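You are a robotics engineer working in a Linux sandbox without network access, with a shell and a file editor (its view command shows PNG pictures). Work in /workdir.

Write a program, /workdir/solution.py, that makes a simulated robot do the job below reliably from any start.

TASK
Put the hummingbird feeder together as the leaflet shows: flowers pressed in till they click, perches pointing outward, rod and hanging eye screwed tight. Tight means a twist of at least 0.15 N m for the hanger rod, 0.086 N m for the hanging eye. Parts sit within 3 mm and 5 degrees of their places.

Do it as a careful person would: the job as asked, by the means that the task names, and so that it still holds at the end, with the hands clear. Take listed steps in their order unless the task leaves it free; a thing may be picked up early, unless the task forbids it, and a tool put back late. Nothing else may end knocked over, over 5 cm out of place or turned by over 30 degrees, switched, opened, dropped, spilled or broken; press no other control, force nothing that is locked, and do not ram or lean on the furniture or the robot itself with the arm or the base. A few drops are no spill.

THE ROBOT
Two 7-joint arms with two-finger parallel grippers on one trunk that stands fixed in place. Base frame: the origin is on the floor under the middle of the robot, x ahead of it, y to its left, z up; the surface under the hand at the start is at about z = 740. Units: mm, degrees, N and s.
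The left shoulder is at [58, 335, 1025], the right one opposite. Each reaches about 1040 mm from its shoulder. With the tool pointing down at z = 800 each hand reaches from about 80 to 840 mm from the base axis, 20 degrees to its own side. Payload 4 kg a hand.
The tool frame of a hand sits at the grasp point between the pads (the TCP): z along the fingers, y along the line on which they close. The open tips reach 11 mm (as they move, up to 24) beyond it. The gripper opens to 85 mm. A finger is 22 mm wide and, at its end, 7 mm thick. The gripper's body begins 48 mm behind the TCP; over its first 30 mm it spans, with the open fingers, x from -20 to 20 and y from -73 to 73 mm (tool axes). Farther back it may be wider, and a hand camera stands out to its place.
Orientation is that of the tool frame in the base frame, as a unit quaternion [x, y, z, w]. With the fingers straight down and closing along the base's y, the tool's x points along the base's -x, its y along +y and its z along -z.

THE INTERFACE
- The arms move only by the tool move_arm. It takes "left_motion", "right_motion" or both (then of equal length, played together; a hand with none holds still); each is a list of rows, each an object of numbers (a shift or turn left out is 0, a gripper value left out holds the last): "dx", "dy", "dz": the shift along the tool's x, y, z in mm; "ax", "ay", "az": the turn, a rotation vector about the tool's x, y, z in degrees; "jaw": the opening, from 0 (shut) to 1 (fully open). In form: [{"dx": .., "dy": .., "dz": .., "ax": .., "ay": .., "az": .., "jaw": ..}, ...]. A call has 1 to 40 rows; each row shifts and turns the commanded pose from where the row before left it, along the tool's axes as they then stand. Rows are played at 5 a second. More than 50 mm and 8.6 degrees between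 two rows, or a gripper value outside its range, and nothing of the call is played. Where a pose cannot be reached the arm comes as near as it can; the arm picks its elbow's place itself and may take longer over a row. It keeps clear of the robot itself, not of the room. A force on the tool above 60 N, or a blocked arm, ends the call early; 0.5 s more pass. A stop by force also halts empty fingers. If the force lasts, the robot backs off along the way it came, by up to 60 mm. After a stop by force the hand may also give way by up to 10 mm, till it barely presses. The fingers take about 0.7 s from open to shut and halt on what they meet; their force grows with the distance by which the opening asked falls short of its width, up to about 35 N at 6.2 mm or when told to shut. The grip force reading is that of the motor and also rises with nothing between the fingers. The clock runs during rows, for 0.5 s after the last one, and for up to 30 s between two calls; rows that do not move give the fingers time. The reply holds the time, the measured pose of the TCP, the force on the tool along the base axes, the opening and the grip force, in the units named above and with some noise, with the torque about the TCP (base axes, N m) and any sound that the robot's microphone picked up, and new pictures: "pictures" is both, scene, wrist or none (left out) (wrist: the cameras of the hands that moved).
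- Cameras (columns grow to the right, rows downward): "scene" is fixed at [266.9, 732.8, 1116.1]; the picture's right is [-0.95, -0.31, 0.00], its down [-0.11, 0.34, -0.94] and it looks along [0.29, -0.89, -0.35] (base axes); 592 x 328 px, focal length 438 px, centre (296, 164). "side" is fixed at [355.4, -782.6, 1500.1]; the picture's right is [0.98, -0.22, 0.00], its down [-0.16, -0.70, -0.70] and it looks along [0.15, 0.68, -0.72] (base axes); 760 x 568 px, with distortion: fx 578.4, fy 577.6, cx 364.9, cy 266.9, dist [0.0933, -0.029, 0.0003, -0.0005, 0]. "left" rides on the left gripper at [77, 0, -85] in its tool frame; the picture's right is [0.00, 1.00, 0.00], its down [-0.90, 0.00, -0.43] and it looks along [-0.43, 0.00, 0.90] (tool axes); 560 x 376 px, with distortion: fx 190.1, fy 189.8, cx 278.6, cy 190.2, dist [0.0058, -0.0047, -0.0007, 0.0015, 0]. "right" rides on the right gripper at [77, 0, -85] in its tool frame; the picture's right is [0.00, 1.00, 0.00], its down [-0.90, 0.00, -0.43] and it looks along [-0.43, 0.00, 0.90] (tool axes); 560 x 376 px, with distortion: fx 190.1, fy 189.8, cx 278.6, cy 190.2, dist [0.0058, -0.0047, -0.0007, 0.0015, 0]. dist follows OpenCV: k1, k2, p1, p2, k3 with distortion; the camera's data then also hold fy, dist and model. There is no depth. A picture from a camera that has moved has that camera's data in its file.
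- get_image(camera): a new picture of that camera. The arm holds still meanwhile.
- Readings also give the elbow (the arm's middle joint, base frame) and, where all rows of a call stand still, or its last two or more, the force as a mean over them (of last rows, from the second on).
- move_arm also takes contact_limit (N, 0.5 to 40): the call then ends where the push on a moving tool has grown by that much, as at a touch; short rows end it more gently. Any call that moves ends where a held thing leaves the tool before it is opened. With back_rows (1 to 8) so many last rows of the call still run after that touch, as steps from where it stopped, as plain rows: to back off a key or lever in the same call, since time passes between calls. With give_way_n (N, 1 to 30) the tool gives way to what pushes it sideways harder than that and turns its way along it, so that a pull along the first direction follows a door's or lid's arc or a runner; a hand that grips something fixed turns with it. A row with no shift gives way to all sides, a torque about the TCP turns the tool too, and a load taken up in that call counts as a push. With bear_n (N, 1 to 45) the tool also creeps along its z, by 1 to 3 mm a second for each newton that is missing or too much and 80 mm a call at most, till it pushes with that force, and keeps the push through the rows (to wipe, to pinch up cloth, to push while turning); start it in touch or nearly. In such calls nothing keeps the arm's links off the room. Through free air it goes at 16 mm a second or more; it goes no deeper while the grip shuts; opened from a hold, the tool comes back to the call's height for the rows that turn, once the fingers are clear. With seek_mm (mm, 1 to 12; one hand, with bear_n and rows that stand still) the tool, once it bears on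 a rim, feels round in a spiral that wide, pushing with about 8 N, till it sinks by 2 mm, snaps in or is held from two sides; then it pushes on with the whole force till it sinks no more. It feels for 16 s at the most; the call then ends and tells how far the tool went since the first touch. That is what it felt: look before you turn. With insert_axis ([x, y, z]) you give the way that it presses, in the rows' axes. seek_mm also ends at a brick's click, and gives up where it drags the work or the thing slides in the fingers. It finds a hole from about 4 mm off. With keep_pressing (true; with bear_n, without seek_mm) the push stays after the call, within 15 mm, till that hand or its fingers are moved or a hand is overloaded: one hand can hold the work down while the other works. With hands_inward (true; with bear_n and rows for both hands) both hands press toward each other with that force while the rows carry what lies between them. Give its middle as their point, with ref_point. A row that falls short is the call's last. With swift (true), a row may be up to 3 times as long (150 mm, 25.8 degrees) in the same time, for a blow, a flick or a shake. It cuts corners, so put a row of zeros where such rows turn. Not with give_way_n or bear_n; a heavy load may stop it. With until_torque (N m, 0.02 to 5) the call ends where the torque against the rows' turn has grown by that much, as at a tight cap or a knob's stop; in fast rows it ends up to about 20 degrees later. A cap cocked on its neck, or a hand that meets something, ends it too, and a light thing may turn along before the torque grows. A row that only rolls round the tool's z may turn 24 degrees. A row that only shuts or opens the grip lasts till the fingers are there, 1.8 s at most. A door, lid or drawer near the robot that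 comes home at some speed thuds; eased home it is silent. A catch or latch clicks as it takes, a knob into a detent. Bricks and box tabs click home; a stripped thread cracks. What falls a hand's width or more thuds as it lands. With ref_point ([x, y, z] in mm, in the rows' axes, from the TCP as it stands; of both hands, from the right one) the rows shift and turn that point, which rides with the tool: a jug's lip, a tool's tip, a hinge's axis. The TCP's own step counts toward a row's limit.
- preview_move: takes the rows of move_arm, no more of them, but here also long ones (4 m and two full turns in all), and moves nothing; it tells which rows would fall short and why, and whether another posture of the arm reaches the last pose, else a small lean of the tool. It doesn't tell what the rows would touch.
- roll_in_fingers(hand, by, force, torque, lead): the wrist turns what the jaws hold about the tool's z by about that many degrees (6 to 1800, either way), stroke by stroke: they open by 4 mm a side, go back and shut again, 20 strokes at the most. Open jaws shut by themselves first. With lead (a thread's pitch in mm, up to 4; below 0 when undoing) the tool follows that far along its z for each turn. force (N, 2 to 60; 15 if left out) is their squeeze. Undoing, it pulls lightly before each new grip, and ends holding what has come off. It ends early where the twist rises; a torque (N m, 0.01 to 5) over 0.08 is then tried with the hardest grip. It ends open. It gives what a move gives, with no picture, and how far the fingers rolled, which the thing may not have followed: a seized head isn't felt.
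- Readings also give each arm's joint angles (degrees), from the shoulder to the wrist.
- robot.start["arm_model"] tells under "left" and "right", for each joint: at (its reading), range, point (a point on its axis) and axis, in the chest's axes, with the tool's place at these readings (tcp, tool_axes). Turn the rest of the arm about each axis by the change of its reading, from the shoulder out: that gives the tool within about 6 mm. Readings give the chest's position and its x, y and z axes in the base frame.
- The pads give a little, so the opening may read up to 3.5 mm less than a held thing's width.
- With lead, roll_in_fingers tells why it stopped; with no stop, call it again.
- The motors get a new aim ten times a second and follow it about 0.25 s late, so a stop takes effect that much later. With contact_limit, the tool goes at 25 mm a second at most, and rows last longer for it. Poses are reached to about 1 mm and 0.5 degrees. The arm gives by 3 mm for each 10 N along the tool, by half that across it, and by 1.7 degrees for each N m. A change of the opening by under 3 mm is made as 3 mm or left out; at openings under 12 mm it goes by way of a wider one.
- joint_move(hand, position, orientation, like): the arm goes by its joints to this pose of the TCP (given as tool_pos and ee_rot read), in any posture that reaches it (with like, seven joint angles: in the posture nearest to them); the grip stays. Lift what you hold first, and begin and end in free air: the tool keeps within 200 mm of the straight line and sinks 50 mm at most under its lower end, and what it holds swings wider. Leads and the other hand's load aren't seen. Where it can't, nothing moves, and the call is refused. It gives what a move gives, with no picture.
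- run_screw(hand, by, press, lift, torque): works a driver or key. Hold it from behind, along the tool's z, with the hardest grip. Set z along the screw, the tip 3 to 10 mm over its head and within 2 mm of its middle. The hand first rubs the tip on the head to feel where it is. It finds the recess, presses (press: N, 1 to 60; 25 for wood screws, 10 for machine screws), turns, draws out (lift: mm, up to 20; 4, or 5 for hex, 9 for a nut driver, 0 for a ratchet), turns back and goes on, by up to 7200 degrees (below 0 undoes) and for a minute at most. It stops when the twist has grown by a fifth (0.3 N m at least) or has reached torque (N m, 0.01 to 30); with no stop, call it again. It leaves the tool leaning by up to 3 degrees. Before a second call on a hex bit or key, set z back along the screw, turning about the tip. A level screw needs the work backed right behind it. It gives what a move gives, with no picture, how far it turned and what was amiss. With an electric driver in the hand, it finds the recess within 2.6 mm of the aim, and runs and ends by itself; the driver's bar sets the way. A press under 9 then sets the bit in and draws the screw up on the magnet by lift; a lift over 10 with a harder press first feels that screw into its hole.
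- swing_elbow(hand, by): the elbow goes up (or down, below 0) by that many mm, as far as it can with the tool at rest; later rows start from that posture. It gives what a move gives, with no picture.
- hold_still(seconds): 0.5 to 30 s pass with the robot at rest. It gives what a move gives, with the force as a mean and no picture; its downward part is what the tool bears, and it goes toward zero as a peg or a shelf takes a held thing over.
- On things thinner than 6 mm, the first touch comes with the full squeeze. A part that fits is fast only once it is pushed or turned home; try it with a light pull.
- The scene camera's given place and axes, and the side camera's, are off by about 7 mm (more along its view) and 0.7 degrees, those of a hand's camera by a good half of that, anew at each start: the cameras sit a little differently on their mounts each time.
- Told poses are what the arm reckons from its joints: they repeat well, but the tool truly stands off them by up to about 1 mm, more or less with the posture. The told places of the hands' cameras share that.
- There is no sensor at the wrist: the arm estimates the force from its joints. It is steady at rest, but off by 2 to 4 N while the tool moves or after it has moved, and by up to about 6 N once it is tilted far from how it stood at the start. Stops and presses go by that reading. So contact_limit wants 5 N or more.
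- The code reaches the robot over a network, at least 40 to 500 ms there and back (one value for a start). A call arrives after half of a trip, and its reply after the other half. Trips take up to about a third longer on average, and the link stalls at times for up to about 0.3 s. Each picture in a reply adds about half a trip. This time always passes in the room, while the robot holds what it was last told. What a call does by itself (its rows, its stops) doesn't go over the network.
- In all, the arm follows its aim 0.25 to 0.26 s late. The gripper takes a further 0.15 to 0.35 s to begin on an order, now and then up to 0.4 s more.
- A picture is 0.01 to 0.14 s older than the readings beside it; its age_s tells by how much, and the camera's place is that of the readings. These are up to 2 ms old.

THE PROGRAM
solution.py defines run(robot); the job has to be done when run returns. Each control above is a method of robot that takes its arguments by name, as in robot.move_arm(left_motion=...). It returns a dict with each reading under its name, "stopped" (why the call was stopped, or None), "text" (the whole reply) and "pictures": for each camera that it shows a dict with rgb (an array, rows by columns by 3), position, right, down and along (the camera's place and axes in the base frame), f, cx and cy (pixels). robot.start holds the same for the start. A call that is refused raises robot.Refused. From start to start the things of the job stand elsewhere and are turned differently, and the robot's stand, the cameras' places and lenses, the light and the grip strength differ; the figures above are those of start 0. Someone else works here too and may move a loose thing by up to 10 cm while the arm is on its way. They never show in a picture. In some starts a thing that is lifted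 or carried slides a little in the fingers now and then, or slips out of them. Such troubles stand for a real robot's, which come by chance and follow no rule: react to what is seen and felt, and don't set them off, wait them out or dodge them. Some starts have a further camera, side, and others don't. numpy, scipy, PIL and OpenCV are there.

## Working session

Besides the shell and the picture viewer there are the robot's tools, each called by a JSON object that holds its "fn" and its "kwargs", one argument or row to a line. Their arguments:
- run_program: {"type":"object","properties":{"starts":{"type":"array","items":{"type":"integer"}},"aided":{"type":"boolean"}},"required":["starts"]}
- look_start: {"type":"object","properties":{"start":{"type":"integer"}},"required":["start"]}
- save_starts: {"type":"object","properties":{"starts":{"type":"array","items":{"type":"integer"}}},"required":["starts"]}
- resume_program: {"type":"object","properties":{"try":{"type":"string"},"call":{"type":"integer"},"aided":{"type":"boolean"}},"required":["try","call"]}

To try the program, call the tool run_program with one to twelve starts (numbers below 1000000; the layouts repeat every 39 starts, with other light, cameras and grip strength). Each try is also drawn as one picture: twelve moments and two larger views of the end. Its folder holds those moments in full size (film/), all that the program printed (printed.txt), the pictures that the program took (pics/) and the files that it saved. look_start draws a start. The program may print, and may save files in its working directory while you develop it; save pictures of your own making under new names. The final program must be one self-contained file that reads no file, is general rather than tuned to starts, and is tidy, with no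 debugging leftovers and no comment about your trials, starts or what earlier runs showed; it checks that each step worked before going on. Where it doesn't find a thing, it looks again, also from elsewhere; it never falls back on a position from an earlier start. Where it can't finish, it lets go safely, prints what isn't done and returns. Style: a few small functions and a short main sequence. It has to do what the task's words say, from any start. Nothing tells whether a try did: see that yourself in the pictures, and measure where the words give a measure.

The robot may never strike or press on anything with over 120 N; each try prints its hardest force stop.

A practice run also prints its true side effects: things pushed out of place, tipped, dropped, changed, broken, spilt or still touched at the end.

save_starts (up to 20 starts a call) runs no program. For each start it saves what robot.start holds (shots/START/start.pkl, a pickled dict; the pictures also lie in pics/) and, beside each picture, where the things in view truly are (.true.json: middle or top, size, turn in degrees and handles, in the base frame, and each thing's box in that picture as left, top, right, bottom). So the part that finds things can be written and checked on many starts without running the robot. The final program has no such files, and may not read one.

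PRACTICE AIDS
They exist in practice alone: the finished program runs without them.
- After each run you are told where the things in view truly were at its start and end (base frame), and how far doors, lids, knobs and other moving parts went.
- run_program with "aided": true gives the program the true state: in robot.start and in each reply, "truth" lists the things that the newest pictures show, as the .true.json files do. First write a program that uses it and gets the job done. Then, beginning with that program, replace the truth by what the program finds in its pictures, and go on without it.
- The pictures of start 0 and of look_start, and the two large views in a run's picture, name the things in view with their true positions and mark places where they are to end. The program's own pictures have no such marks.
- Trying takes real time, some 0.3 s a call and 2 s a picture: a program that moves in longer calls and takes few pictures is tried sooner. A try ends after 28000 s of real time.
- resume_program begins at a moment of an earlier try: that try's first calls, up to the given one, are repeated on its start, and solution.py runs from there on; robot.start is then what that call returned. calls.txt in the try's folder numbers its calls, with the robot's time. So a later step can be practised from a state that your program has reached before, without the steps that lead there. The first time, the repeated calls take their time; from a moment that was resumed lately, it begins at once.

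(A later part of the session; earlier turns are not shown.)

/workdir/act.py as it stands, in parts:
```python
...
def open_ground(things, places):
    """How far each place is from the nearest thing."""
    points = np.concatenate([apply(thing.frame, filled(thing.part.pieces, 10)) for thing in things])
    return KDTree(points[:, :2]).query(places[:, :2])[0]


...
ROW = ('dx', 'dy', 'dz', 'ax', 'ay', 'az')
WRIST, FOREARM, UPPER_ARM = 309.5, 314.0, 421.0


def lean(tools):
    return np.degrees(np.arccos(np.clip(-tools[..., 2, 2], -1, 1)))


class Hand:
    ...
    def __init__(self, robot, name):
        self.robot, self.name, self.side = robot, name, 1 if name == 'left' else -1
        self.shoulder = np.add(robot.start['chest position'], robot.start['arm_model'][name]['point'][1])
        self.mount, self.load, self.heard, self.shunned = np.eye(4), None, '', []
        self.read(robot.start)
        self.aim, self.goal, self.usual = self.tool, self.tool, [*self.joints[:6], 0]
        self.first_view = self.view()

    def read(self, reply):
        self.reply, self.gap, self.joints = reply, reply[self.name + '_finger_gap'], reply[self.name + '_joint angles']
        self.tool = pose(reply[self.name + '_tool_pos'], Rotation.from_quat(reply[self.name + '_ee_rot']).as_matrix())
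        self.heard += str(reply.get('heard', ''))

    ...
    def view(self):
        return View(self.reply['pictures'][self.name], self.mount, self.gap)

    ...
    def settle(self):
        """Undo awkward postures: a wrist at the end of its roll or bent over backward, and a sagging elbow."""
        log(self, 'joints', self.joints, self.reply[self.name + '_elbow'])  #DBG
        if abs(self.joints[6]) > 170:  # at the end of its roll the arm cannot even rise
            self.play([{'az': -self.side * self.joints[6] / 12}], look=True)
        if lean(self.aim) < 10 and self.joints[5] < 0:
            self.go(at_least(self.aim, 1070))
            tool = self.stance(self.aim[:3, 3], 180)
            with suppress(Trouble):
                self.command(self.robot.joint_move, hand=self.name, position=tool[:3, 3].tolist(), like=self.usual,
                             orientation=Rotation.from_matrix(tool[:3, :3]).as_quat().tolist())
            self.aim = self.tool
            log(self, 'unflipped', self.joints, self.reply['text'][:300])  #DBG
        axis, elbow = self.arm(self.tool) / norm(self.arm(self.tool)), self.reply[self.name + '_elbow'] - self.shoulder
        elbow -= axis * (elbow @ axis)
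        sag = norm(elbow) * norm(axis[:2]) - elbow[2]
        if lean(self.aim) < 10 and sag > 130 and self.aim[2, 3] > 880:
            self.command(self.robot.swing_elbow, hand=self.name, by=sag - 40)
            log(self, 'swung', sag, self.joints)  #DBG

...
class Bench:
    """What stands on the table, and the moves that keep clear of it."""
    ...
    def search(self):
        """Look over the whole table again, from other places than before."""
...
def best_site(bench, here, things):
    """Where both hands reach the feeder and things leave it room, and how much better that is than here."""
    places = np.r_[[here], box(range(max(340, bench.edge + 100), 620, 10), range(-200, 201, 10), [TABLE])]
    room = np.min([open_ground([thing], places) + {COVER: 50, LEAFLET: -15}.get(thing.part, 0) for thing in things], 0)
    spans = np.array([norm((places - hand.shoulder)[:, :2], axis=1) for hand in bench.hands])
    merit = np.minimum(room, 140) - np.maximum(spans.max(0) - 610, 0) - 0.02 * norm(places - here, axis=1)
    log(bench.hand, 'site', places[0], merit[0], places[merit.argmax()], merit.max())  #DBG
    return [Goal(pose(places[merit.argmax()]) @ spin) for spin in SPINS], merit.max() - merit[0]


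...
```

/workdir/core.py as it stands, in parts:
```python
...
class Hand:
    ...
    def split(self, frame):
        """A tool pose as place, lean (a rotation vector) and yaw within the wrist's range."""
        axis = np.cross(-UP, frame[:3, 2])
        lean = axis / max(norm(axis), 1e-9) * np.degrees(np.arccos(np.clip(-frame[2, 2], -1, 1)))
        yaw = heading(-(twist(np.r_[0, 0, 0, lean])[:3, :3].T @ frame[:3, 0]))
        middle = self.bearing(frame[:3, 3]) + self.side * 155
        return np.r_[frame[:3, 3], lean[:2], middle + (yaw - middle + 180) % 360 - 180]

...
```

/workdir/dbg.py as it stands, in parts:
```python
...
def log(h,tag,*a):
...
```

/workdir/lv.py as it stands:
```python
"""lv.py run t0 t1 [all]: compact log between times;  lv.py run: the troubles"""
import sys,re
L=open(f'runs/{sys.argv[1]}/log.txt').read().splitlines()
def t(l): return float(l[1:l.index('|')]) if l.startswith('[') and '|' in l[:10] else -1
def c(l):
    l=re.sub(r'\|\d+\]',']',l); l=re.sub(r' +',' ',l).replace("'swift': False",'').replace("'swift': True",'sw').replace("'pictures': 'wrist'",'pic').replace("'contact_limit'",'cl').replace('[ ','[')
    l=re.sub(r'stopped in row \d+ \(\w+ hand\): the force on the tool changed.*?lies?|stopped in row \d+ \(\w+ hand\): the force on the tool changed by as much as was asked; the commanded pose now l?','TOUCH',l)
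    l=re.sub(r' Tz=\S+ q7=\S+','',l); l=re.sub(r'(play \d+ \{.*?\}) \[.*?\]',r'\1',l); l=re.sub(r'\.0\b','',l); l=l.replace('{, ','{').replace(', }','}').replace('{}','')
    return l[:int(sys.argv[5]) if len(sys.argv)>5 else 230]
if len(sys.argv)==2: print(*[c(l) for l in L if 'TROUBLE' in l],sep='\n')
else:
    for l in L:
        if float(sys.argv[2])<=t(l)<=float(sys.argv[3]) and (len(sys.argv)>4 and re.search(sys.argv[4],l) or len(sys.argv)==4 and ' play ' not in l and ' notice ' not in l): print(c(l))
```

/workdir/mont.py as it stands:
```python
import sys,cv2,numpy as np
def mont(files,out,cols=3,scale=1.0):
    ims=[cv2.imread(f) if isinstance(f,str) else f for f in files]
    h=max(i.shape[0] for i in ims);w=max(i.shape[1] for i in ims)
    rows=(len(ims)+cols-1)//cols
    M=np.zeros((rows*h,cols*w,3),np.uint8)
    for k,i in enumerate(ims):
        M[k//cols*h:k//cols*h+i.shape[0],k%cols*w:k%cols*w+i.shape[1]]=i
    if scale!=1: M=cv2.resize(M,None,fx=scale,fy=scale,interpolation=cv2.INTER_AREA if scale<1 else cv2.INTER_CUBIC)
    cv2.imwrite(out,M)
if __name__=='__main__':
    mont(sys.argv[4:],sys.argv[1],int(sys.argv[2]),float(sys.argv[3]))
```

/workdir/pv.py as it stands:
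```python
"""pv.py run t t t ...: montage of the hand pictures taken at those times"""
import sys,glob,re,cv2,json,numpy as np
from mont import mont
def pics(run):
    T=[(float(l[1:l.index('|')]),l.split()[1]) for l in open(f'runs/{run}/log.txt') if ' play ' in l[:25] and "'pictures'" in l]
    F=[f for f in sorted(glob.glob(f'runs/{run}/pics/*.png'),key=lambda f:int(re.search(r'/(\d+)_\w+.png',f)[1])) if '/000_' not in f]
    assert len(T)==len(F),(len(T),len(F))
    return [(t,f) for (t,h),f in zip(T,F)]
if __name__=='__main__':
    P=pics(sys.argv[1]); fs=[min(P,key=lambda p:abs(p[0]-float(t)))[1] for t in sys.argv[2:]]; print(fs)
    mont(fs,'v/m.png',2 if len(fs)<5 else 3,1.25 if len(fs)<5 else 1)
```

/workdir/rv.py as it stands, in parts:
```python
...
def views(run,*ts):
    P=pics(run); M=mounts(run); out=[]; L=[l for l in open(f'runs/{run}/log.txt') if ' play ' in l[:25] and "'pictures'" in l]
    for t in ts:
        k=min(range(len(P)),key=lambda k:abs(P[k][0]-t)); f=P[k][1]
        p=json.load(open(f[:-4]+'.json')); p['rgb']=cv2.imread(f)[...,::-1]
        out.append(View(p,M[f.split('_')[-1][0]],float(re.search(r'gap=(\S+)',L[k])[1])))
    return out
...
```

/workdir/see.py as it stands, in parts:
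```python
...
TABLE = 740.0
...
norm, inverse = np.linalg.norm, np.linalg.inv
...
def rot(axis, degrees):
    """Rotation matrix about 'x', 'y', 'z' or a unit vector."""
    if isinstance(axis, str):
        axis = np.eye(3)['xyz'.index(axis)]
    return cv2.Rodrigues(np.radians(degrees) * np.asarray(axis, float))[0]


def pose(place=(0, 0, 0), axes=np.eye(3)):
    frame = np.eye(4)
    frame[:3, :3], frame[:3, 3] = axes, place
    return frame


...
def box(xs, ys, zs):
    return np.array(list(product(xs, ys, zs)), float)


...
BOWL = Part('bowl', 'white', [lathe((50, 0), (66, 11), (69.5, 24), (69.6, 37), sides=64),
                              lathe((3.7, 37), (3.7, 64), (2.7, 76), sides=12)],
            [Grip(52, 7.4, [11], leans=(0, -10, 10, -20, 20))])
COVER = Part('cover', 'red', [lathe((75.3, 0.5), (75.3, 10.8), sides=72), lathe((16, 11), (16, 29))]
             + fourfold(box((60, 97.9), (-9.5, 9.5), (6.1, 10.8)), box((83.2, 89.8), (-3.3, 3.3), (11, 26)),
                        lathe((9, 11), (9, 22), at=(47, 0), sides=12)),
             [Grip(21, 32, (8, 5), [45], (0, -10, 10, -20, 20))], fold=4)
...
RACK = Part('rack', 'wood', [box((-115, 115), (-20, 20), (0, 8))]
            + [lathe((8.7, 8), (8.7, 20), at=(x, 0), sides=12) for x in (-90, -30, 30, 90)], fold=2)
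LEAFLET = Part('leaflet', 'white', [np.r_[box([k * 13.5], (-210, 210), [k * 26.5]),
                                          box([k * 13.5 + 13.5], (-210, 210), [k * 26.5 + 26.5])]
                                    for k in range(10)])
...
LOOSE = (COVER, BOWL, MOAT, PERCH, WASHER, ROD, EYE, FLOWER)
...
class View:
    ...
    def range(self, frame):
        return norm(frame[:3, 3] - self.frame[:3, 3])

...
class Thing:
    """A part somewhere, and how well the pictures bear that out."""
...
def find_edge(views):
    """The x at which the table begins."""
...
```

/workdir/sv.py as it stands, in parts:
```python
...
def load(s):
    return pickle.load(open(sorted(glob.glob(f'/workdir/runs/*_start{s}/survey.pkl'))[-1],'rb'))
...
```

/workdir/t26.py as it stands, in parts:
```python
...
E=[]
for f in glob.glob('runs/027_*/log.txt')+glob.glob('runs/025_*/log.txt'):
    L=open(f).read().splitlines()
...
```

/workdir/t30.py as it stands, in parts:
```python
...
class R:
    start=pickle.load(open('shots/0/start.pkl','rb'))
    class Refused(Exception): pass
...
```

```bash
cd /workdir; python lv.py 032_start50 60 150 '.' 420 | grep -v notice | cut -c1-420 | head -60
```

```text
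[75.1] r play 1 {sw} p=[380.3 -480.3 989.1] roll=110 gap=85.3 F=[-0.8, -1.1, -1.5] 
[75.1] r joints [-77.30; 23.90; -70.90; 105.20; 24.40; 68.30; 44.10] [87.10; -493.00; 1412.10]
[78.3] l play 9 {sw, pic} p=[536.3 53.1 947. ] roll=97 gap=18.7 F=[-0.5, 0.8, 1.7] TEXT left hand out of reach, approached as far as the arm can: row 7 (row 7: joint 1 at its end (1 is at the shoulder); short by 12 mm and 1 degrees) left joints allow a turn about the tool's z of: [130, -220]
[78.3] l joints [175.50; -61.90; 94.20; 73.80; 61.90; 94.10; 43.80] [428.10; 346.90; 1229.10]
[79.5] l swung 131.98 [175.50; -61.80; 94.20; 73.80; 61.90; 94.00; 43.70]
[80.4] l play 4 {sw, pic} p=[537.6 53.2 947.1] roll=97 gap=18.7 F=[-1, 0.7, 1.1] TEXT left hand out of reach, approached as far as the arm can: row 1 (row 1: joint 1 at its end (1 is at the shoulder); short by 41 mm and 2 degrees) left joints allow a turn about the tool's z of: [130, -220]
[80.4] l plan cost 1 left bowl[588.6 -41.4 740. ] y1 t0 s0.98 w7.4 hc0 lean 0 roll 96 -> [340. -180. 740.] t0 ground MID [589. -41. 778.] TRUTH [([591, -42, 778], -175, 0)]
[80.4] l joints [175.60; -61.90; 94.30; 73.40; 62.00; 94.10; 43.90] [428.00; 346.00; 1229.00]
[84] l swung 131.02 [175.60; -61.90; 94.30; 73.40; 62.00; 94.10; 43.90]
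[84.9] l play 6 {sw} p=[539.2 52.7 946. ] roll=97 gap=18.7 F=[-0.5, 0.6, 1.6] TEXT left hand out of reach, approached as far as the arm can: row 1 (row 1: joint 1 at its end (1 is at the shoulder); short by 68 mm and 3 degrees) left joints allow a turn about the tool's z of: [130, -220]
[84.9] l TROUBLE a pose was out of reach 
[86.2] l play 1  p=[539.2 52.7 946. ] roll=97 gap=30.9 F=[-0.5, 0.7, 1.5] 
[86.2] l joints [175.30; -62.00; 94.20; 73.80; 62.10; 93.60; 43.90] [428.00; 347.90; 1228.10]
[87.3] l swung 131.68 [175.30; -62.00; 94.20; 73.80; 62.10; 93.60; 43.90]
[89.7] l play 6 {sw, pic} p=[568.6 64.2 942.7] roll=64 gap=85.3 F=[0.6, 0.5, 1] TEXT left hand out of reach, approached as far as the arm can: row 3 (row 3: joint 1 at its end (1 is at the shoulder); short by 6 mm and 6 degrees) left joints allow a turn about the tool's z of: [90, -250]
[89.7] l joints [175.30; -66.00; 90.30; 68.80; 67.60; 97.80; 78.10] [441.70; 349.30; 1201.10]
[91] l swung 145.58 [175.40; -64.70; 92.80; 68.80; 65.60; 96.20; 78.80]
[93.6] l play 8 {sw, pic} p=[516.1 96.8 940. ] roll=144 gap=85.3 F=[0.3, 1.6, 2] 
[93.6] l site [588.81 -40.88 740. ] 73.84 [340. -180. 740.] 128.60
[93.6] l plan cost 1.1 left bowl[588.8 -40.9 740. ] y-1 t0 s0.98 w7.4 hc0 lean 0 roll 144 -> [340. -180. 740.] t0 ground MID [589. -41. 778.] TRUTH [([591, -42, 778], -175, 0)]
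[93.6] l joints [169.00; -52.10; 105.70; 83.10; 49.70; 82.20; -0.80] [385.00; 379.30; 1288.20]
[96.9] l play 4 {sw, pic} p=[506.9 43.8 942.9] roll=144 gap=18.7 F=[0.3, 1.9, 2.1] TEXT left hand out of reach, approached as far as the arm can: row 2 (row 2: joint 1 at its end (1 is at the shoulder); short by 55 mm and 5 degrees) left joints allow a turn about the tool's z of: [180, -170]
[96.9] l joints [175.50; -60.70; 94.20; 78.60; 60.00; 92.00; -5.10] [424.20; 346.00; 1235.80]
[98.1] l swung 134.21 [175.50; -60.70; 94.30; 78.60; 59.90; 92.00; -5.10]
[99] l play 4 {sw, pic} p=[507.8 43.8 943.1] roll=144 gap=18.7 F=[-0.1, 1.4, 1.8] TEXT left hand out of reach, approached as far as the arm can: row 1 (row 1: joint 1 at its end (1 is at the shoulder); short by 34 mm and 1 degrees) left joints allow a turn about the tool's z of: [180, -170]
[99] l plan cost 1 left bowl[589.3 -41. 740. ] y-1 t0 s0.99 w7.4 hc0 lean 0 roll 143 -> [340. -180. 740.] t0 ground MID [589. -41. 778.] TRUTH [([591, -42, 778], -175, 0)]
[99] l joints [175.20; -60.70; 94.10; 78.80; 60.10; 91.60; -5.10] [423.90; 348.10; 1236.00]
[102.5] l swung 134.88 [175.20; -60.70; 94.10; 78.80; 60.10; 91.60; -5.10]
[103.4] l play 7 {sw} p=[509.5 43.7 941.8] roll=144 gap=18.7 F=[-0.3, 1.3, 2] TEXT left hand out of reach, approached as far as the arm can: row 1 (row 1: joint 1 at its end (1 is at the shoulder); short by 47 mm and 1 degrees) left joints allow a turn about the tool's z of: [180, -170]
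[103.4] l TROUBLE a pose was out of reach 
[104.7] l play 1  p=[509.6 43.7 941.9] roll=144 gap=30.9 F=[-0.2, 1.1, 2.1] 
[104.7] l joints [175.30; -60.90; 94.20; 78.60; 60.20; 91.60; -4.90] [424.20; 348.10; 1235.00]
[105.7] l swung 134.83 [175.30; -60.90; 94.20; 78.60; 60.20; 91.60; -4.90]
[107.7] l play 6 {sw, pic} p=[533.5 87.7 940.4] roll=88 gap=85.3 F=[0.2, 0.8, 0.2] 
[107.7] l joints [170.20; -66.50; 85.50; 79.10; 67.60; 98.30; 46.60] [440.10; 384.00; 1198.10]
[110] l swung 172.65 [174.50; -47.00; 119.50; 79.00; 40.80; 76.90; 62.80]
[113.1] l play 9 {sw, pic} p=[462.5 59.6 940.3] roll=195 gap=85.3 F=[0.8, 2, 2.1] 
[113.1] l site [588.49 -40.62 740. ] 74.63 [340. -180. 740.] 128.60
[113.1] l plan cost 1.2 left bowl[588.5 -40.6 740. ] y-2 t0 s0.98 w7.4 hc0 lean 0 roll 193 -> [340. -180. 740.] t0 ground MID [588. -41. 778.] TRUTH [([591, -42, 778], -175, 0)]
[113.1] l joints [175.50; -43.10; 115.30; 89.60; 40.50; 73.40; -47.50] [344.00; 337.90; 1335.80]
[116.8] l play 4 {sw, pic} p=[544.2 55.1 944.9] roll=190 gap=19.7 F=[1.5, 1.8, 0.9] TEXT left hand out of reach, approached as far as the arm can: row 2 (row 2: joint 1 at its end (1 is at the shoulder); short by 20 mm and 1 degrees) left joints allow a turn about the tool's z of: [220, -120]
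[116.8] l joints [175.40; -64.60; 90.60; 72.60; 65.50; 96.70; -49.60] [437.10; 348.10; 1211.00]
[118.1] l swung 145.82 [175.50; -63.00; 93.30; 72.60; 63.30; 94.90; -48.60]
[119] l play 4 {sw, pic} p=[544.2 55. 944.9] roll=190 gap=19.7 F=[0.4, 1, 0.8] TEXT left hand out of reach, approached as far as the arm can: row 1 (row 1: joint 1 at its end (1 is at the shoulder); short by 37 mm and 1 degrees) left joints allow a turn about the tool's z of: [220, -120]
[119] l plan cost 1 left bowl[590. -40.8 740. ] y-1 t0 s0.98 w7.4 hc0 lean 0 roll 194 -> [340. -180. 740.] t0 ground MID [590. -41. 778.] TRUTH [([591, -42, 778], -175, 0)]
[119] l joints [175.40; -62.30; 94.50; 72.60; 62.30; 94.00; -48.60] [429.00; 347.10; 1226.00]
[122.2] l swung 130.72 [175.50; -62.30; 94.50; 72.60; 62.30; 94.00; -48.60]
[123.1] l play 6 {sw} p=[545.5 54.5 943.8] roll=190 gap=19.7 F=[-0.4, 1.6, 1.4] TEXT left hand out of reach, approached as far as the arm can: row 1 (row 1: joint 1 at its end (1 is at the shoulder); short by 67 mm and 1 degrees) left joints allow a turn about the tool's z of: [220, -120]
[123.1] l TROUBLE a pose was out of reach 
[124.3] l play 1  p=[545.3 54.4 943.6] roll=190 gap=31.6 F=[-0.5, 1.8, 1.2] 
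[124.3] l joints [175.30; -62.40; 94.40; 72.80; 62.50; 93.60; -48.60] [429.80; 348.10; 1225.00]
[125.4] l swung 131.83 [175.30; -62.40; 94.40; 72.80; 62.50; 93.60; -48.60]
[127.3] l play 6 {sw, pic} p=[527.9 101.6 939.9] roll=136 gap=84.7 F=[-1.1, -0.1, 0.4] 
[127.3] l joints [167.80; -66.10; 85.00; 81.90; 66.90; 97.50; -2.80] [436.00; 400.00; 1201.10]
[129.8] l swung 175.35 [174.70; -42.60; 126.60; 81.60; 34.50; 72.80; 18.70]
[132.6] l play 9 {sw, pic} p=[508.9 42.8 940.6] roll=226 gap=84.7 F=[-2.5, 0.9, -0.2] TEXT left hand out of reach, approached as far as the arm can: row 6 (row 6: joint 1 at its end (1 is at the shoulder); short by 5 mm and 3 degrees) left joints allow a turn about the tool's z of: [260, -90]
[132.6] l site [588.95 -40.69 740. ] 73.75 [340. -180. 740.] 128.59
[132.6] l plan cost 1 left bowl[588.9 -40.7 740. ] y0 t0 s0.99 w7.4 hc0 lean 0 roll 225 -> [340. -180. 740.] t0 ground MID [589. -41. 778.] TRUTH [([591, -42, 778], -175, 0)]
[132.6] l joints [175.40; -59.70; 95.90; 79.40; 59.40; 89.90; -86.60] [419.90; 346.90; 1242.90]
[137.3] l play 3 {sw, pic} p=[510.2 42.5 941.4] roll=226 gap=19.7 F=[-1.8, 0.1, -0.8] TEXT left hand out of reach, approached as far as the arm can: row 1 (row 1: joint 1 at its end (1 is at the shoulder); short by 20 mm and 1 degrees) left joints allow a turn about the tool's z of: [260, -90]
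```

```bash
cd /workdir && for r in 46 53 55 58; do echo "== $r"; grep -B3 "DROPPED\|TROUBLE a part" runs/032_start$r/log.txt | grep -v "^--" | grep "play [0-9][0-9]\|play [6-9] \|DROPPED\|left the" | sed -E 's/\|[0-9]+\]/]/; s/\{[^}]*\}//; s/ +/ /g; s/\[[-0-9. ]+\] p=/p=/; s/F=.*q7=[^ ]*//' | cut -c1-200; python lv.py 032_start$r | grep -v slipped | head -1; done
```

```text
== 46
[168.2] r play 20 p=[350. 128.2 866.4] roll=104 gap=40.4  
[169.7] r DROPPED flower
[193.4] r play 23 p=[404.5 -55.4 806.7] roll=144 gap=0.0  stopped in row 9 (right hand): the held thing left the tool; the commanded pose is now the measured one TRUTH [([428.0, -114.0, 750.0], -146.0
[222.8] r play 19 p=[354.5 71.2 856.2] roll=193 gap=39.3  thud 
[224.2] r DROPPED flower
[366.6] r play 14 p=[539.9 137.3 784.5] roll=137 gap=22.4  
[367.9] r DROPPED flower
[421.4] l play 18 p=[528.5 265.8 778.3] roll=143 gap=0.0  stopped in row 17 (left hand): the held thing left the tool; the commanded pose is now the measured one TRUTH []
[672.9] l play 11 p=[ 339.2 -119.4 843.5] roll=108 gap=20.0  
[674.1] l DROPPED feeder
[509.4] l TROUBLE found no way to take the flower 
== 53
[86.7] r play 7 p=[445.4 -38.5 843.2] roll=102 gap=22.0  
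[88.0] r DROPPED bowl
[158.2] r play 13 p=[407. -83.1 843.6] roll=139 gap=40.4  
[159.7] r DROPPED flower
[295.2] r play 14 p=[ 610.2 -156.2 808.5] roll=228 gap=40.4  
[296.6] r DROPPED flower
[325.3] r play 16 p=[390.7 3.1 871.9] roll=288 gap=40.4  
[326.8] r DROPPED flower
[409.3] r TROUBLE found no way to take the flower 
== 55
[120.3] r play 16 p=[492.6 26.9 858.1] roll=91 gap=39.2  
[121.7] r DROPPED flower
[232.5] r play 24 p=[460.4 -76. 855.5] roll=210 gap=39.2  
[233.9] r DROPPED flower
[314.0] r play 13 p=[529.3 232.1 808. ] roll=223 gap=38.8  thud 
[315.4] r DROPPED flower
[448.3] l play 16 p=[491.7 71.8 846.4] roll=199 gap=39.2  
[449.7] l DROPPED flower
[546.5] l TROUBLE found no way to take the flower 
== 58
[92.6] r play 15 p=[571.4 -33.3 839.8] roll=110 gap=0.0  stopped in row 7 (right hand): the held thing left the tool; the commanded pose is now the measured one TRUTH []
[313.5] r play 11 p=[309.6 33.1 847.8] roll=217 gap=30.4  
[314.9] r DROPPED perch
[366.3] r play 11 p=[521.5 21.2 846.7] roll=207 gap=30.1  
[367.6] r DROPPED perch
[496.5] l play 12 p=[393.5 36.3 878.5] roll=117 gap=0.0  stopped in row 4 (left hand): the held thing left the tool; the commanded pose is now the measured one TRUTH []
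[650.9] r play 11 p=[445.6 -41.8 851.7] roll=106 gap=0.0  stopped in row 6 (right hand): the held thing left the tool; the commanded pose is now the measured one
[1158.5] l play 11 p=[ 400.5 -139.3 845.5] roll=114 gap=20.0  
[1159.8] l DROPPED feeder
[583.8] l TROUBLE found no way to take the perch 
```

```bash
cd /workdir && python lv.py 032_start50 0 76 '.' 330 | grep -v notice | grep "\] l " | cut -c1-330; python - <<'E'
import pickle,glob,numpy as np
for k in range(39):
    s=pickle.load(open(f'/workdir/shots/{k}/start.pkl','rb'))
    if k in (0,11): print(k,s['left_joint angles'],s['right_joint angles'],s['left_tool_pos'],s['arm_model']['left']['range'])
print(np.array([pickle.load(open(f'/workdir/shots/{k}/start.pkl','rb'))['left_joint angles'] for k in range(39)]).round().astype(int).T)
E
```

```text
[1.5] l play 3  p=[471.4 271.2 1042.3] roll=55 gap=85.3 F=[2.1, 2.2, 0.2] 
[1.5] l joints [136.70; -33.70; 98.70; 90.80; 33.30; 84.40; 92.40] [235.10; 476.90; 1377.80]
[7.2] l play 6 {sw, pic} p=[519.5 119.7 919.7] roll=15 gap=85.3 F=[-0.5, 0.5, 1] 
[7.2] l joints [165.40; -55.20; 102.60; 86.80; 54.20; 81.90; 123.90] [394.00; 402.90; 1270.00]
[10] l play 8 {sw, pic} p=[519.7 119.8 920. ] roll=110 gap=85.3 F=[0.4, 1.3, 1.7] 
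[10] l joints [171.60; -42.90; 125.40; 86.70; 36.30; 69.40; 42.20] [342.10; 356.00; 1336.00]
[12.9] l play 8 {sw, pic} p=[520.4 119.4 919.9] roll=205 gap=85.3 F=[0.5, 0.4, 1.5] 
[12.9] l joints [175.30; -39.70; 134.20; 86.60; 29.70; 66.30; -47.20] [326.00; 336.00; 1351.80]
[15.9] l play 8 {sw, pic} p=[519.8 119.9 920.1] roll=300 gap=85.3 F=[0.8, -0.3, 0.1] 
[15.9] l joints [175.10; -39.80; 133.60; 86.70; 30.30; 66.50; -142.70] [325.90; 337.20; 1351.00]
[18.9] l play 9 {sw, pic} p=[689.3 400.7 929.7] roll=200 gap=85.3 F=[-1.5, 0.7, 0.3] 
[18.9] l joints [141.40; -68.90; 89.10; 68.40; 75.70; 89.80; -58.20] [372.10; 565.00; 1182.10]
[21.4] l play 8 {sw, pic} p=[379.8 479.4 989.5] roll=110 gap=85.3 F=[0.1, 1.3, 0.7] 
[21.4] l joints [106.80; -67.30; 59.50; 108.10; 57.30; 108.90; -2.90] [179.90; 696.90; 1192.00]
[24.2] l swung 249.90 [93.80; -26.60; 98.10; 108.20; 28.20; 70.10; 38.70]
[25.1] l play 1 {sw} p=[380.2 479.4 990.1] roll=110 gap=85.3 F=[0.5, 0.2, 1.7] 
[25.1] l joints [93.80; -26.70; 98.00; 108.30; 28.20; 70.10; 38.70] [84.70; 512.20; 1404.00]
[25.1] l mount [0.03 -1.5 3.26 0.01 -0.5 0.15]
[25.1] l joints [93.80; -26.70; 98.00; 108.30; 28.20; 70.10; 38.70] [84.70; 512.20; 1404.00]
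0 [-16.8, 30.6, -51.4, 84.9, 24.2, 76.1, 143.5] [-29.3, 17.9, -64.8, 90.0, 16.3, 82.3, 143.5] [501.0, 211.4, 1006.7] [[-175.0, 175.0], [-126.0, 126.0], [-175.0, 175.0], [2.0, 145.0], [-175.0, 175.0], [-117.0, 117.0], [-175.0, 175.0]]
11 [-16.0, 25.6, -47.3, 78.3, 18.6, 84.0, 149.7] [-19.9, 32.7, -56.3, 87.1, 27.7, 75.1, 140.7] [495.3, 222.8, 1066.2] [[-175.0, 175.0], [-126.0, 126.0], [-175.0, 175.0], [2.0, 145.0], [-175.0, 175.0], [-117.0, 117.0], [-175.0, 175.0]]
[[ -17   18  -31  -15    0    8  -39   -9  -21   -5   -9  -16   -7    5
     4   11   -6   -8    8  -20  -21   -1    9   27   21   -7    3   -9
     9  -12   -9    9    8   -7  -29  -56   -1   13   -3]
 [  31   23   32   31   33   33   41   21   29   19   31   26   19   19
    18   20   32   25   16   19   14   18   18   25   24   29   10   27
    33   33   28   16   20   27   25   35   22   19   12]
 [ -51  -22  -58  -52  -37  -29  -72  -28  -55  -22  -43  -47  -26  -30
   -31  -26  -43  -34  -23  -58  -33  -36  -25   51  -20  -42  -19  -38
   -30  -49  -40  -24  -31  -37  -59  -96  -43  -22  -30]
 [  85   80   85   82   78   71   82   90   86   86   83   78   80   85
    85   79   80   84   86   84   84   84   80   93   71   78   89   82
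    69   84   83   81   77   80   85   88   81   77   89]
 [  24    9   28   25   20   16   39   10   24    7   21   19    8   10
     9    9   22   14    7   16    8   10    8  -20    8   19    3   17
    16   25   18    6   10   16   22   35   15    7    6]
 [  76   78   78   79   75   80   84   71   77   76   74   84   83   79
    79   83   76   75   79   86   84   81   84   72   86   80   82   77
    82   75   76   84   86   78   82   95   83   85   80]
 [ 144  140  151  142  142  144  148  160  145  162  144  150  162  144
   145  143  143  153  148  142  168  145  146 -152  140  146  157  149
   143  141  148  148  142  149  150  142  138  145  152]]
```

```bash
cd /workdir && python - <<'E'
import glob,re,numpy as np
J={}
for f in sorted(glob.glob('runs/02[3-8]_*/log.txt')+glob.glob('runs/032*/log.txt')):
    for h in 'lr':
        a=np.array([[float(x) for x in re.search(r'joints \[(.*?)\]',l)[1].split(';')] for l in open(f) if f'] {h} joints' in l[:30]])
        if len(a):
            J[f[5:-8],h]=a
for h in 'lr':
    a=np.concatenate([v for k,v in J.items() if k[1]==h]); print(h,np.percentile(a,[0,0.1,1,50,99,99.9,100],axis=0).round().astype(int),sep='\n')
for k,a in J.items():
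    if a[:,1].min()<3 or abs(a[:,0]).max()>130: print(k,'j1',a[:,0].min(),a[:,0].max(),'j2',a[:,1].min(),(a[:,1]<0).sum(),len(a))
E
grep -c "unflipped" runs/032*/log.txt runs/028*/log.txt | grep -v ":0"
```

```text
l
[[ -86  -69 -115   17 -164  -72 -170]
 [ -81  -67  -97   19  -99  -54 -160]
 [ -81  -55  -90   23  -67   13 -107]
 [   9   42  -24   90   10   67   39]
 [ 171   82   96  127   68   99  155]
 [ 176   99  115  136   86  106  168]
 [ 176  106  134  139  166  118  175]]
r
[[ -91   -2 -123   17 -159 -118 -176]
 [ -87    3 -100   19 -114  -83 -151]
 [ -81    9  -90   22  -69   11 -122]
 [   8   45  -14   88    7   65   38]
 [  86   82   94  133   62   97  156]
 [  99   99  105  139   86  104  172]
 [ 111  108  123  139  126  117  175]]
('025_start28', 'r') j1 -81.4 82.9 j2 -1.9 1 145
('028_start18', 'l') j1 -81.1 87.4 j2 2.6 0 153
('028_start35', 'l') j1 -81.0 82.9 j2 1.1 0 114
('028_start35', 'r') j1 -80.3 90.5 j2 2.7 0 185
('028_start36', 'r') j1 -80.7 100.1 j2 -0.4 1 188
('032_start46', 'l') j1 -81.2 82.9 j2 -0.4 1 122
('032_start50', 'l') j1 93.8 175.6 j2 -68.9 55 55
('032_start51', 'l') j1 -78.0 101.4 j2 -36.3 1 88
('032_start53', 'l') j1 -80.9 82.9 j2 0.7 0 121
runs/032_start55/log.txt:1
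runs/028_start36/log.txt:2
```

```bash
cd /workdir && python lv.py 032_start58 455 510 'play|plan|TROUB' 330 | cut -c1-300 | tail -14; grep -o "edge.*" runs/032_start58/log.txt | head -1; python pv.py 032_start58 488 499.5 502.5 520
```

```text
[473.7] r play 8 {sw, pic} p=[380.4 -479.9 990.3] roll=110 gap=84.8 F=[0.4, -1.5, 0.1] 
[473.7] r plan None
[487] r play 1 {sw} p=[380.6 -479.9 990.2] roll=110 gap=84.8 F=[0.4, -1.4, 0.3] 
[489.7] l play 9 {sw, pic} p=[394.5 60.5 858.5] roll=119 gap=38 F=[0.3, -2.3, -0.2] 
[491.8] l play 5 {sw} p=[393.6 60.4 845.9] roll=119 gap=18 F=[0.3, -1.5, 0.5] 
[493.5] l play 3 {cl: 6} p=[393.2 60.7 833.9] roll=119 gap=18 F=[1.8, -1.4, -0.3] 
[494.8] l play 1  p=[392.9 60.6 833.8] roll=119 gap=5.6 F=[0.1, -1.4, -0.7] 
[496.5] l play 12  p=[393.5 36.3 878.5] roll=117 gap=0 F=[2.1, -1.6, -0.2] stopped in row 4 (left hand): the held thing left the tool; the commanded pose is now the measured one TRUTH []
[496.5] l TROUBLE a part slipped out of the fingers 
[497.8] l play 1  p=[393.4 36.1 878.5] roll=117 gap=12.1 F=[2.4, -1.4, -0.3] 
[500] l play 6 {sw, pic} p=[438.6 58.1 940.1] roll=62 gap=85.1 F=[-0.6, -1.6, -0.2] 
[502.7] l play 9 {sw, pic} p=[364.3 77. 940.4] roll=166 gap=85.1 F=[0.5, -1.8, 0.5] 
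[502.7] l plan None
[508] l play 10 {sw, pic} p=[400.1 120.3 919.6] roll=50 gap=85.1 F=[0.7, -0.9, -0.2] 
['runs/032_start58/pics/215_left.png', 'runs/032_start58/pics/221_left.png', 'runs/032_start58/pics/222_left.png', 'runs/032_start58/pics/229_left.png']
```

View /workdir/v/m.png

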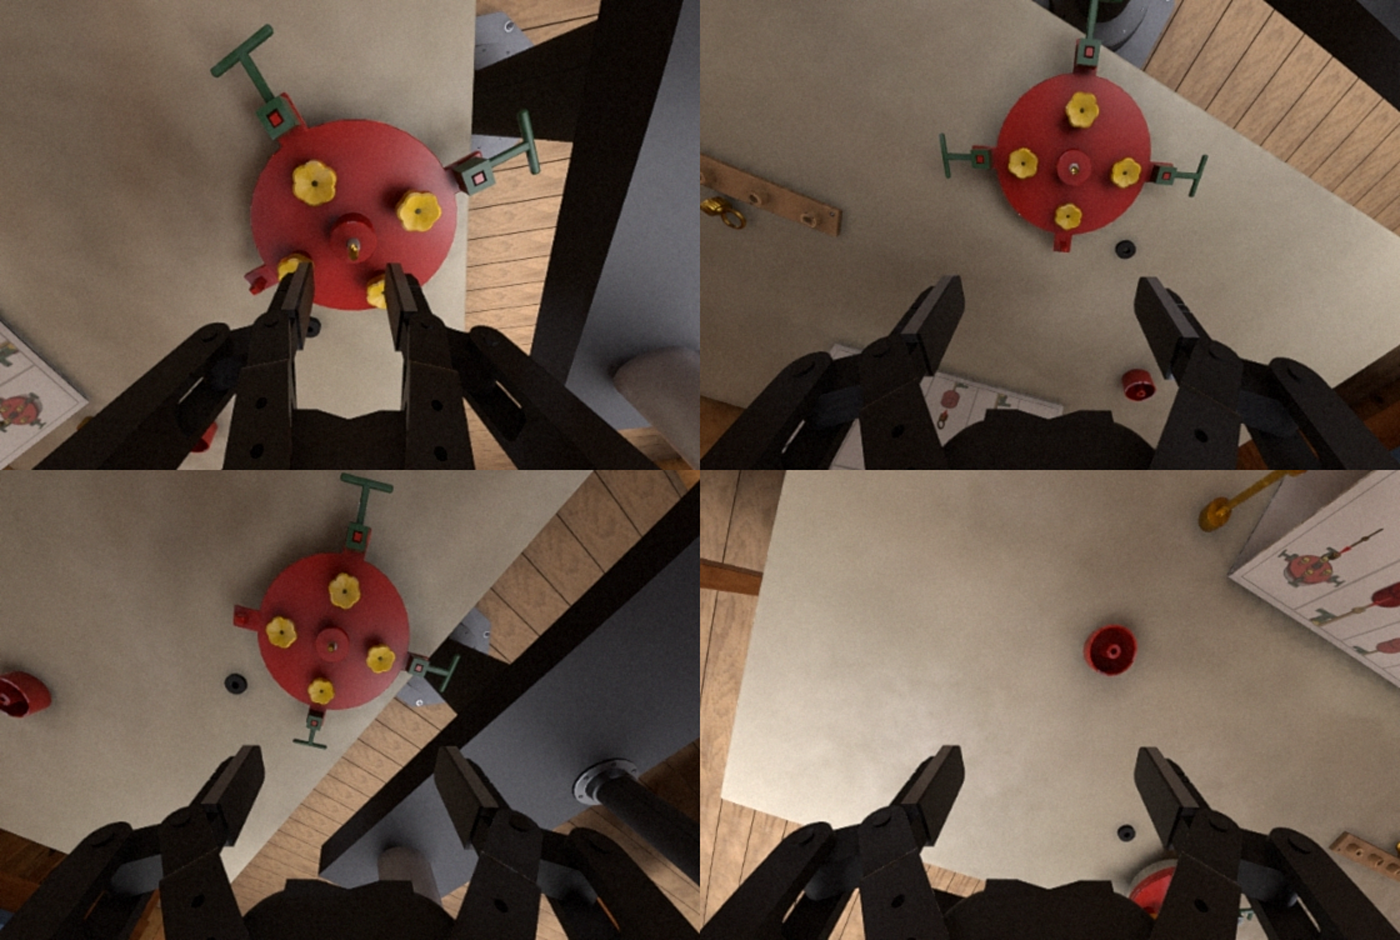

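```bash
cd /workdir && cat > t31.py <<'E'
from t20 import *
import glob,act,pickle,os
act.log=lambda *a:None
class R:
    start=pickle.load(open('shots/0/start.pkl','rb'))
b=Bench(R); N={p.name:p for p in LOOSE+(RACK,LEAFLET)}; seen=set(); out=[]
for d in sorted(glob.glob('runs/02[378]_*')+glob.glob('runs/032_*')+glob.glob('runs/025_*')):
    run=d[5:]; k=int(run.split('start')[1])%39
    if k in seen: continue
    try:
        P=pics(run); l=next(l for l in open(d+'/log.txt') if ' notice ' in l); t=float(l[1:l.index('|')])
        V=views(run,*[p[0] for p in P if p[0]<=t])
    except Exception as e: continue
    seen.add(k); edge=find_edge(V)
    T=[Thing(N[m[1]],pose(np.array(m[2].split(),float),rot('z',float(m[3]))@rot('x',float(m[4])))) for m in re.finditer(r'(\w+)\[([-\d. ]+)\] y(\S+) t(\d+)',l)]
    bowl=[x for x in T if x.part is BOWL][0]; things=[x for x in T if x is not bowl]; here=bowl.frame[:3,3]
    places = np.r_[[here], box(range(max(340, edge + 100), 620, 10), range(-200, 201, 10), [TABLE])]
    room = np.min([open_ground([thing], places) + {COVER: 50, LEAFLET: -15}.get(thing.part, 0) for thing in things], 0)
    spans = np.array([norm((places - hand.shoulder)[:, :2], axis=1) for hand in b.hands])
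    m0 = np.minimum(room, 140) - np.maximum(spans.max(0) - 610, 0) - 0.02 * norm(places - here, axis=1)
    r=[]
    for w in (0,0.25,0.5):
        m=m0-w*np.maximum(edge+200-places[:,0],0); j=m.argmax(); j=j*(m[j]-m[0]>15); r+=[places[j,0]-edge,min(room[j],140)]
    print(k,edge,np.round(r)); out.append(r)
print(np.mean(out,0),np.min(out,0))
E
python t31.py
```

```text
1 200 [189. 127. 200. 140. 200. 140.]
10 250 [180. 140. 180. 140. 180. 140.]
12 200 [310. 107. 310. 107. 310. 107.]
16 200 [335. 132. 335. 132. 335. 132.]
18 250 [206. 132. 206. 132. 206. 132.]
19 290 [100. 129. 220. 110. 220. 110.]
20 200 [140. 115. 360.  99. 360.  99.]
21 240 [220. 140. 220. 140. 220. 140.]
22 250 [300. 140. 300. 140. 300. 140.]
24 190 [280. 140. 280. 140. 280. 140.]
3 200 [330. 140. 330. 140. 330. 140.]
23 200 [340. 140. 340. 140. 340. 140.]
25 250 [110. 140. 120. 140. 120. 140.]
26 190 [360. 140. 360. 140. 360. 140.]
27 190 [150. 130. 150. 130. 200. 108.]
28 200 [140. 134. 140. 134. 140. 134.]
29 300 [260. 140. 260. 140. 260. 140.]
30 190 [200. 140. 200. 140. 200. 140.]
31 240 [110. 140. 120. 138. 120. 138.]
32 240 [160. 140. 170. 138. 170. 138.]
38 190 [150. 120. 150. 120. 330. 101.]
2 190 [170. 140. 170. 140. 200. 127.]
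6 200 [350. 140. 350. 140. 350. 140.]
13 200 [150. 140. 180. 138. 200. 129.]
15 240 [200. 140. 200. 140. 200. 140.]
33 190 [370. 140. 370. 140. 370. 140.]
34 240 [160. 140. 160. 140. 160. 140.]
35 200 [190. 140. 200. 139. 200. 139.]
36 250 [110. 140. 220. 140. 220. 140.]
37 300 [174. 139. 174. 139. 174. 139.]
4 250 [210. 140. 210. 140. 210. 140.]
5 250 [100. 140. 100. 140. 360. 139.]
7 240 [100. 138. 100. 138. 320.  99.]
8 340 [180. 140. 190. 140. 190. 140.]
9 180 [220. 140. 220. 140. 220. 140.]
11 180 [160. 134. 160. 134. 160. 134.]
14 250 [160. 140. 160. 140. 170. 136.]
17 190 [150. 140. 160. 139. 200. 127.]
[203.28 136.23 217.78 135.43 239.09 132.32] [100.   106.94 100.    98.84 120.    98.84]
```

```bash
cd /workdir && python - <<'E'
a=open('act.py').read()
def r(t,o,n):
    assert t.count(o)==1,(t.count(o),o); return t.replace(o,n)
a=r(a,'''WRIST, FOREARM, UPPER_ARM = 309.5, 314.0, 421.0
''','''WRIST, FOREARM, UPPER_ARM = 309.5, 314.0, 421.0
EASY_POSTURE = [0, 30, -30, 85, 20, 80, 0]
''')
a=r(a,'''        self.aim, self.goal, self.usual = self.tool, self.tool, [*self.joints[:6], 0]
        self.first_view = self.view()
''','''        self.aim, self.goal, self.first_view = self.tool, self.tool, self.view()
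''')
a=r(a,'''        """Undo awkward postures: a wrist at the end of its roll or bent over backward, and a sagging elbow."""''',
'''        """Undo awkward postures: a wrist at the end of its roll, a shoulder or wrist bent backward, a low elbow."""''')
a=r(a,'''        if lean(self.aim) < 10 and self.joints[5] < 0:''','''        if lean(self.aim) < 10 and (self.joints[1] < -12 or self.joints[5] < 0):''')
a=r(a,'like=self.usual,','like=EASY_POSTURE,')
a=r(a,'''    merit = np.minimum(room, 140) - np.maximum(spans.max(0) - 610, 0) - 0.02 * norm(places - here, axis=1)
''','''    merit = (np.minimum(room, 140) - np.maximum(spans.max(0) - 610, 0) - 0.02 * norm(places - here, axis=1)
             - 0.3 * np.maximum(bench.edge + 200 - places[:, 0], 0))
''')
a=r(a,'''    """Where both hands reach the feeder and things leave it room, and how much better that is than here."""''',
'''    """Where both hands reach the feeder, clear of things and of the edge, and how much better that is than here."""''')
open('act.py','w').write(a)
E
awk 'length>120 && !/#DBG/ {print FILENAME": "FNR": "length}' see.py act.py
```

```text
(no output)
```

{"fn": "save_starts", "kwargs": {
  "starts": [100,101,102,103,104,105,106,107,108,109,110,111,112,113,114,115,116,117,118,119]
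}}

```text
shots/100: start.pkl, pics/000_scene.true.json, pics/000_right.true.json, pics/000_left.true.json, pics/000_side.true.json
shots/101: start.pkl, pics/000_scene.true.json, pics/000_right.true.json, pics/000_left.true.json, pics/000_side.true.json
shots/102: start.pkl, pics/000_scene.true.json, pics/000_right.true.json, pics/000_left.true.json, pics/000_side.true.json
shots/103: start.pkl, pics/000_scene.true.json, pics/000_right.true.json, pics/000_left.true.json, pics/000_side.true.json
shots/104: start.pkl, pics/000_scene.true.json, pics/000_right.true.json, pics/000_left.true.json, pics/000_side.true.json
shots/105: start.pkl, pics/000_scene.true.json, pics/000_right.true.json, pics/000_left.true.json, pics/000_side.true.json
shots/106: start.pkl, pics/000_scene.true.json, pics/000_right.true.json, pics/000_left.true.json, pics/000_side.true.json
shots/107: start.pkl, pics/000_scene.true.json, pics/000_right.true.json, pics/000_left.true.json, pics/000_side.true.json
shots/108: start.pkl, pics/000_scene.true.json, pics/000_right.true.json, pics/000_left.true.json, pics/000_side.true.json
shots/109: start.pkl, pics/000_scene.true.json, pics/000_right.true.json, pics/000_left.true.json, pics/000_side.true.json
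shots/110: start.pkl, pics/000_scene.true.json, pics/000_right.true.json, pics/000_left.true.json, pics/000_side.true.json
shots/111: start.pkl, pics/000_scene.true.json, pics/000_right.true.json, pics/000_left.true.json, pics/000_side.true.json
shots/112: start.pkl, pics/000_scene.true.json, pics/000_right.true.json, pics/000_left.true.json, pics/000_side.true.json
shots/113: start.pkl, pics/000_scene.true.json, pics/000_right.true.json, pics/000_left.true.json, pics/000_side.true.json
shots/114: start.pkl, pics/000_scene.true.json, pics/000_right.true.json, pics/000_left.true.json, pics/000_side.true.json
shots/115: start.pkl, pics/000_scene.true.json, pics/000_right.true.json, pics/000_left.true.json, pics/000_side.true.json
shots/116: start.pkl, pics/000_scene.true.json, pics/000_right.true.json, pics/000_left.true.json, pics/000_side.true.json
shots/117: start.pkl, pics/000_scene.true.json, pics/000_right.true.json, pics/000_left.true.json, pics/000_side.true.json
shots/118: start.pkl, pics/000_scene.true.json, pics/000_right.true.json, pics/000_left.true.json, pics/000_side.true.json
shots/119: start.pkl, pics/000_scene.true.json, pics/000_right.true.json, pics/000_left.true.json, pics/000_side.true.json
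```

{"fn": "save_starts", "kwargs": {
  "starts": [120,121,122,123,124,125,126,127,128,129,130,131,132,133,134,135,136,137,138,139]
}}

```text
shots/120: start.pkl, pics/000_scene.true.json, pics/000_right.true.json, pics/000_left.true.json, pics/000_side.true.json
shots/121: start.pkl, pics/000_scene.true.json, pics/000_right.true.json, pics/000_left.true.json, pics/000_side.true.json
shots/122: start.pkl, pics/000_scene.true.json, pics/000_right.true.json, pics/000_left.true.json, pics/000_side.true.json
shots/123: start.pkl, pics/000_scene.true.json, pics/000_right.true.json, pics/000_left.true.json, pics/000_side.true.json
shots/124: start.pkl, pics/000_scene.true.json, pics/000_right.true.json, pics/000_left.true.json, pics/000_side.true.json
shots/125: start.pkl, pics/000_scene.true.json, pics/000_right.true.json, pics/000_left.true.json, pics/000_side.true.json
shots/126: start.pkl, pics/000_scene.true.json, pics/000_right.true.json, pics/000_left.true.json, pics/000_side.true.json
shots/127: start.pkl, pics/000_scene.true.json, pics/000_right.true.json, pics/000_left.true.json, pics/000_side.true.json
shots/128: start.pkl, pics/000_scene.true.json, pics/000_right.true.json, pics/000_left.true.json, pics/000_side.true.json
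shots/129: start.pkl, pics/000_scene.true.json, pics/000_right.true.json, pics/000_left.true.json, pics/000_side.true.json
shots/130: start.pkl, pics/000_scene.true.json, pics/000_right.true.json, pics/000_left.true.json, pics/000_side.true.json
shots/131: start.pkl, pics/000_scene.true.json, pics/000_right.true.json, pics/000_left.true.json, pics/000_side.true.json
shots/132: start.pkl, pics/000_scene.true.json, pics/000_right.true.json, pics/000_left.true.json, pics/000_side.true.json
shots/133: start.pkl, pics/000_scene.true.json, pics/000_right.true.json, pics/000_left.true.json, pics/000_side.true.json
shots/134: start.pkl, pics/000_scene.true.json, pics/000_right.true.json, pics/000_left.true.json, pics/000_side.true.json
shots/135: start.pkl, pics/000_scene.true.json, pics/000_right.true.json, pics/000_left.true.json, pics/000_side.true.json
shots/136: start.pkl, pics/000_scene.true.json, pics/000_right.true.json, pics/000_left.true.json, pics/000_side.true.json
shots/137: start.pkl, pics/000_scene.true.json, pics/000_right.true.json, pics/000_left.true.json, pics/000_side.true.json
shots/138: start.pkl, pics/000_scene.true.json, pics/000_right.true.json, pics/000_left.true.json, pics/000_side.true.json
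shots/139: start.pkl, pics/000_scene.true.json, pics/000_right.true.json, pics/000_left.true.json, pics/000_side.true.json
```

{"fn": "save_starts", "kwargs": {
  "starts": [140,141,142,143,144,145,146,147,148,149,150,151,152,153,154,155,156,157,158,159]
}}

```text
shots/140: start.pkl, pics/000_scene.true.json, pics/000_right.true.json, pics/000_left.true.json, pics/000_side.true.json
shots/141: start.pkl, pics/000_scene.true.json, pics/000_right.true.json, pics/000_left.true.json, pics/000_side.true.json
shots/142: start.pkl, pics/000_scene.true.json, pics/000_right.true.json, pics/000_left.true.json, pics/000_side.true.json
shots/143: start.pkl, pics/000_scene.true.json, pics/000_right.true.json, pics/000_left.true.json, pics/000_side.true.json
shots/144: start.pkl, pics/000_scene.true.json, pics/000_right.true.json, pics/000_left.true.json, pics/000_side.true.json
shots/145: start.pkl, pics/000_scene.true.json, pics/000_right.true.json, pics/000_left.true.json, pics/000_side.true.json
shots/146: start.pkl, pics/000_scene.true.json, pics/000_right.true.json, pics/000_left.true.json, pics/000_side.true.json
shots/147: start.pkl, pics/000_scene.true.json, pics/000_right.true.json, pics/000_left.true.json, pics/000_side.true.json
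shots/148: start.pkl, pics/000_scene.true.json, pics/000_right.true.json, pics/000_left.true.json, pics/000_side.true.json
shots/149: start.pkl, pics/000_scene.true.json, pics/000_right.true.json, pics/000_left.true.json, pics/000_side.true.json
shots/150: start.pkl, pics/000_scene.true.json, pics/000_right.true.json, pics/000_left.true.json, pics/000_side.true.json
shots/151: start.pkl, pics/000_scene.true.json, pics/000_right.true.json, pics/000_left.true.json, pics/000_side.true.json
shots/152: start.pkl, pics/000_scene.true.json, pics/000_right.true.json, pics/000_left.true.json, pics/000_side.true.json
shots/153: start.pkl, pics/000_scene.true.json, pics/000_right.true.json, pics/000_left.true.json, pics/000_side.true.json
shots/154: start.pkl, pics/000_scene.true.json, pics/000_right.true.json, pics/000_left.true.json, pics/000_side.true.json
shots/155: start.pkl, pics/000_scene.true.json, pics/000_right.true.json, pics/000_left.true.json, pics/000_side.true.json
shots/156: start.pkl, pics/000_scene.true.json, pics/000_right.true.json, pics/000_left.true.json, pics/000_side.true.json
shots/157: start.pkl, pics/000_scene.true.json, pics/000_right.true.json, pics/000_left.true.json, pics/000_side.true.json
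shots/158: start.pkl, pics/000_scene.true.json, pics/000_right.true.json, pics/000_left.true.json, pics/000_side.true.json
shots/159: start.pkl, pics/000_scene.true.json, pics/000_right.true.json, pics/000_left.true.json, pics/000_side.true.json
```

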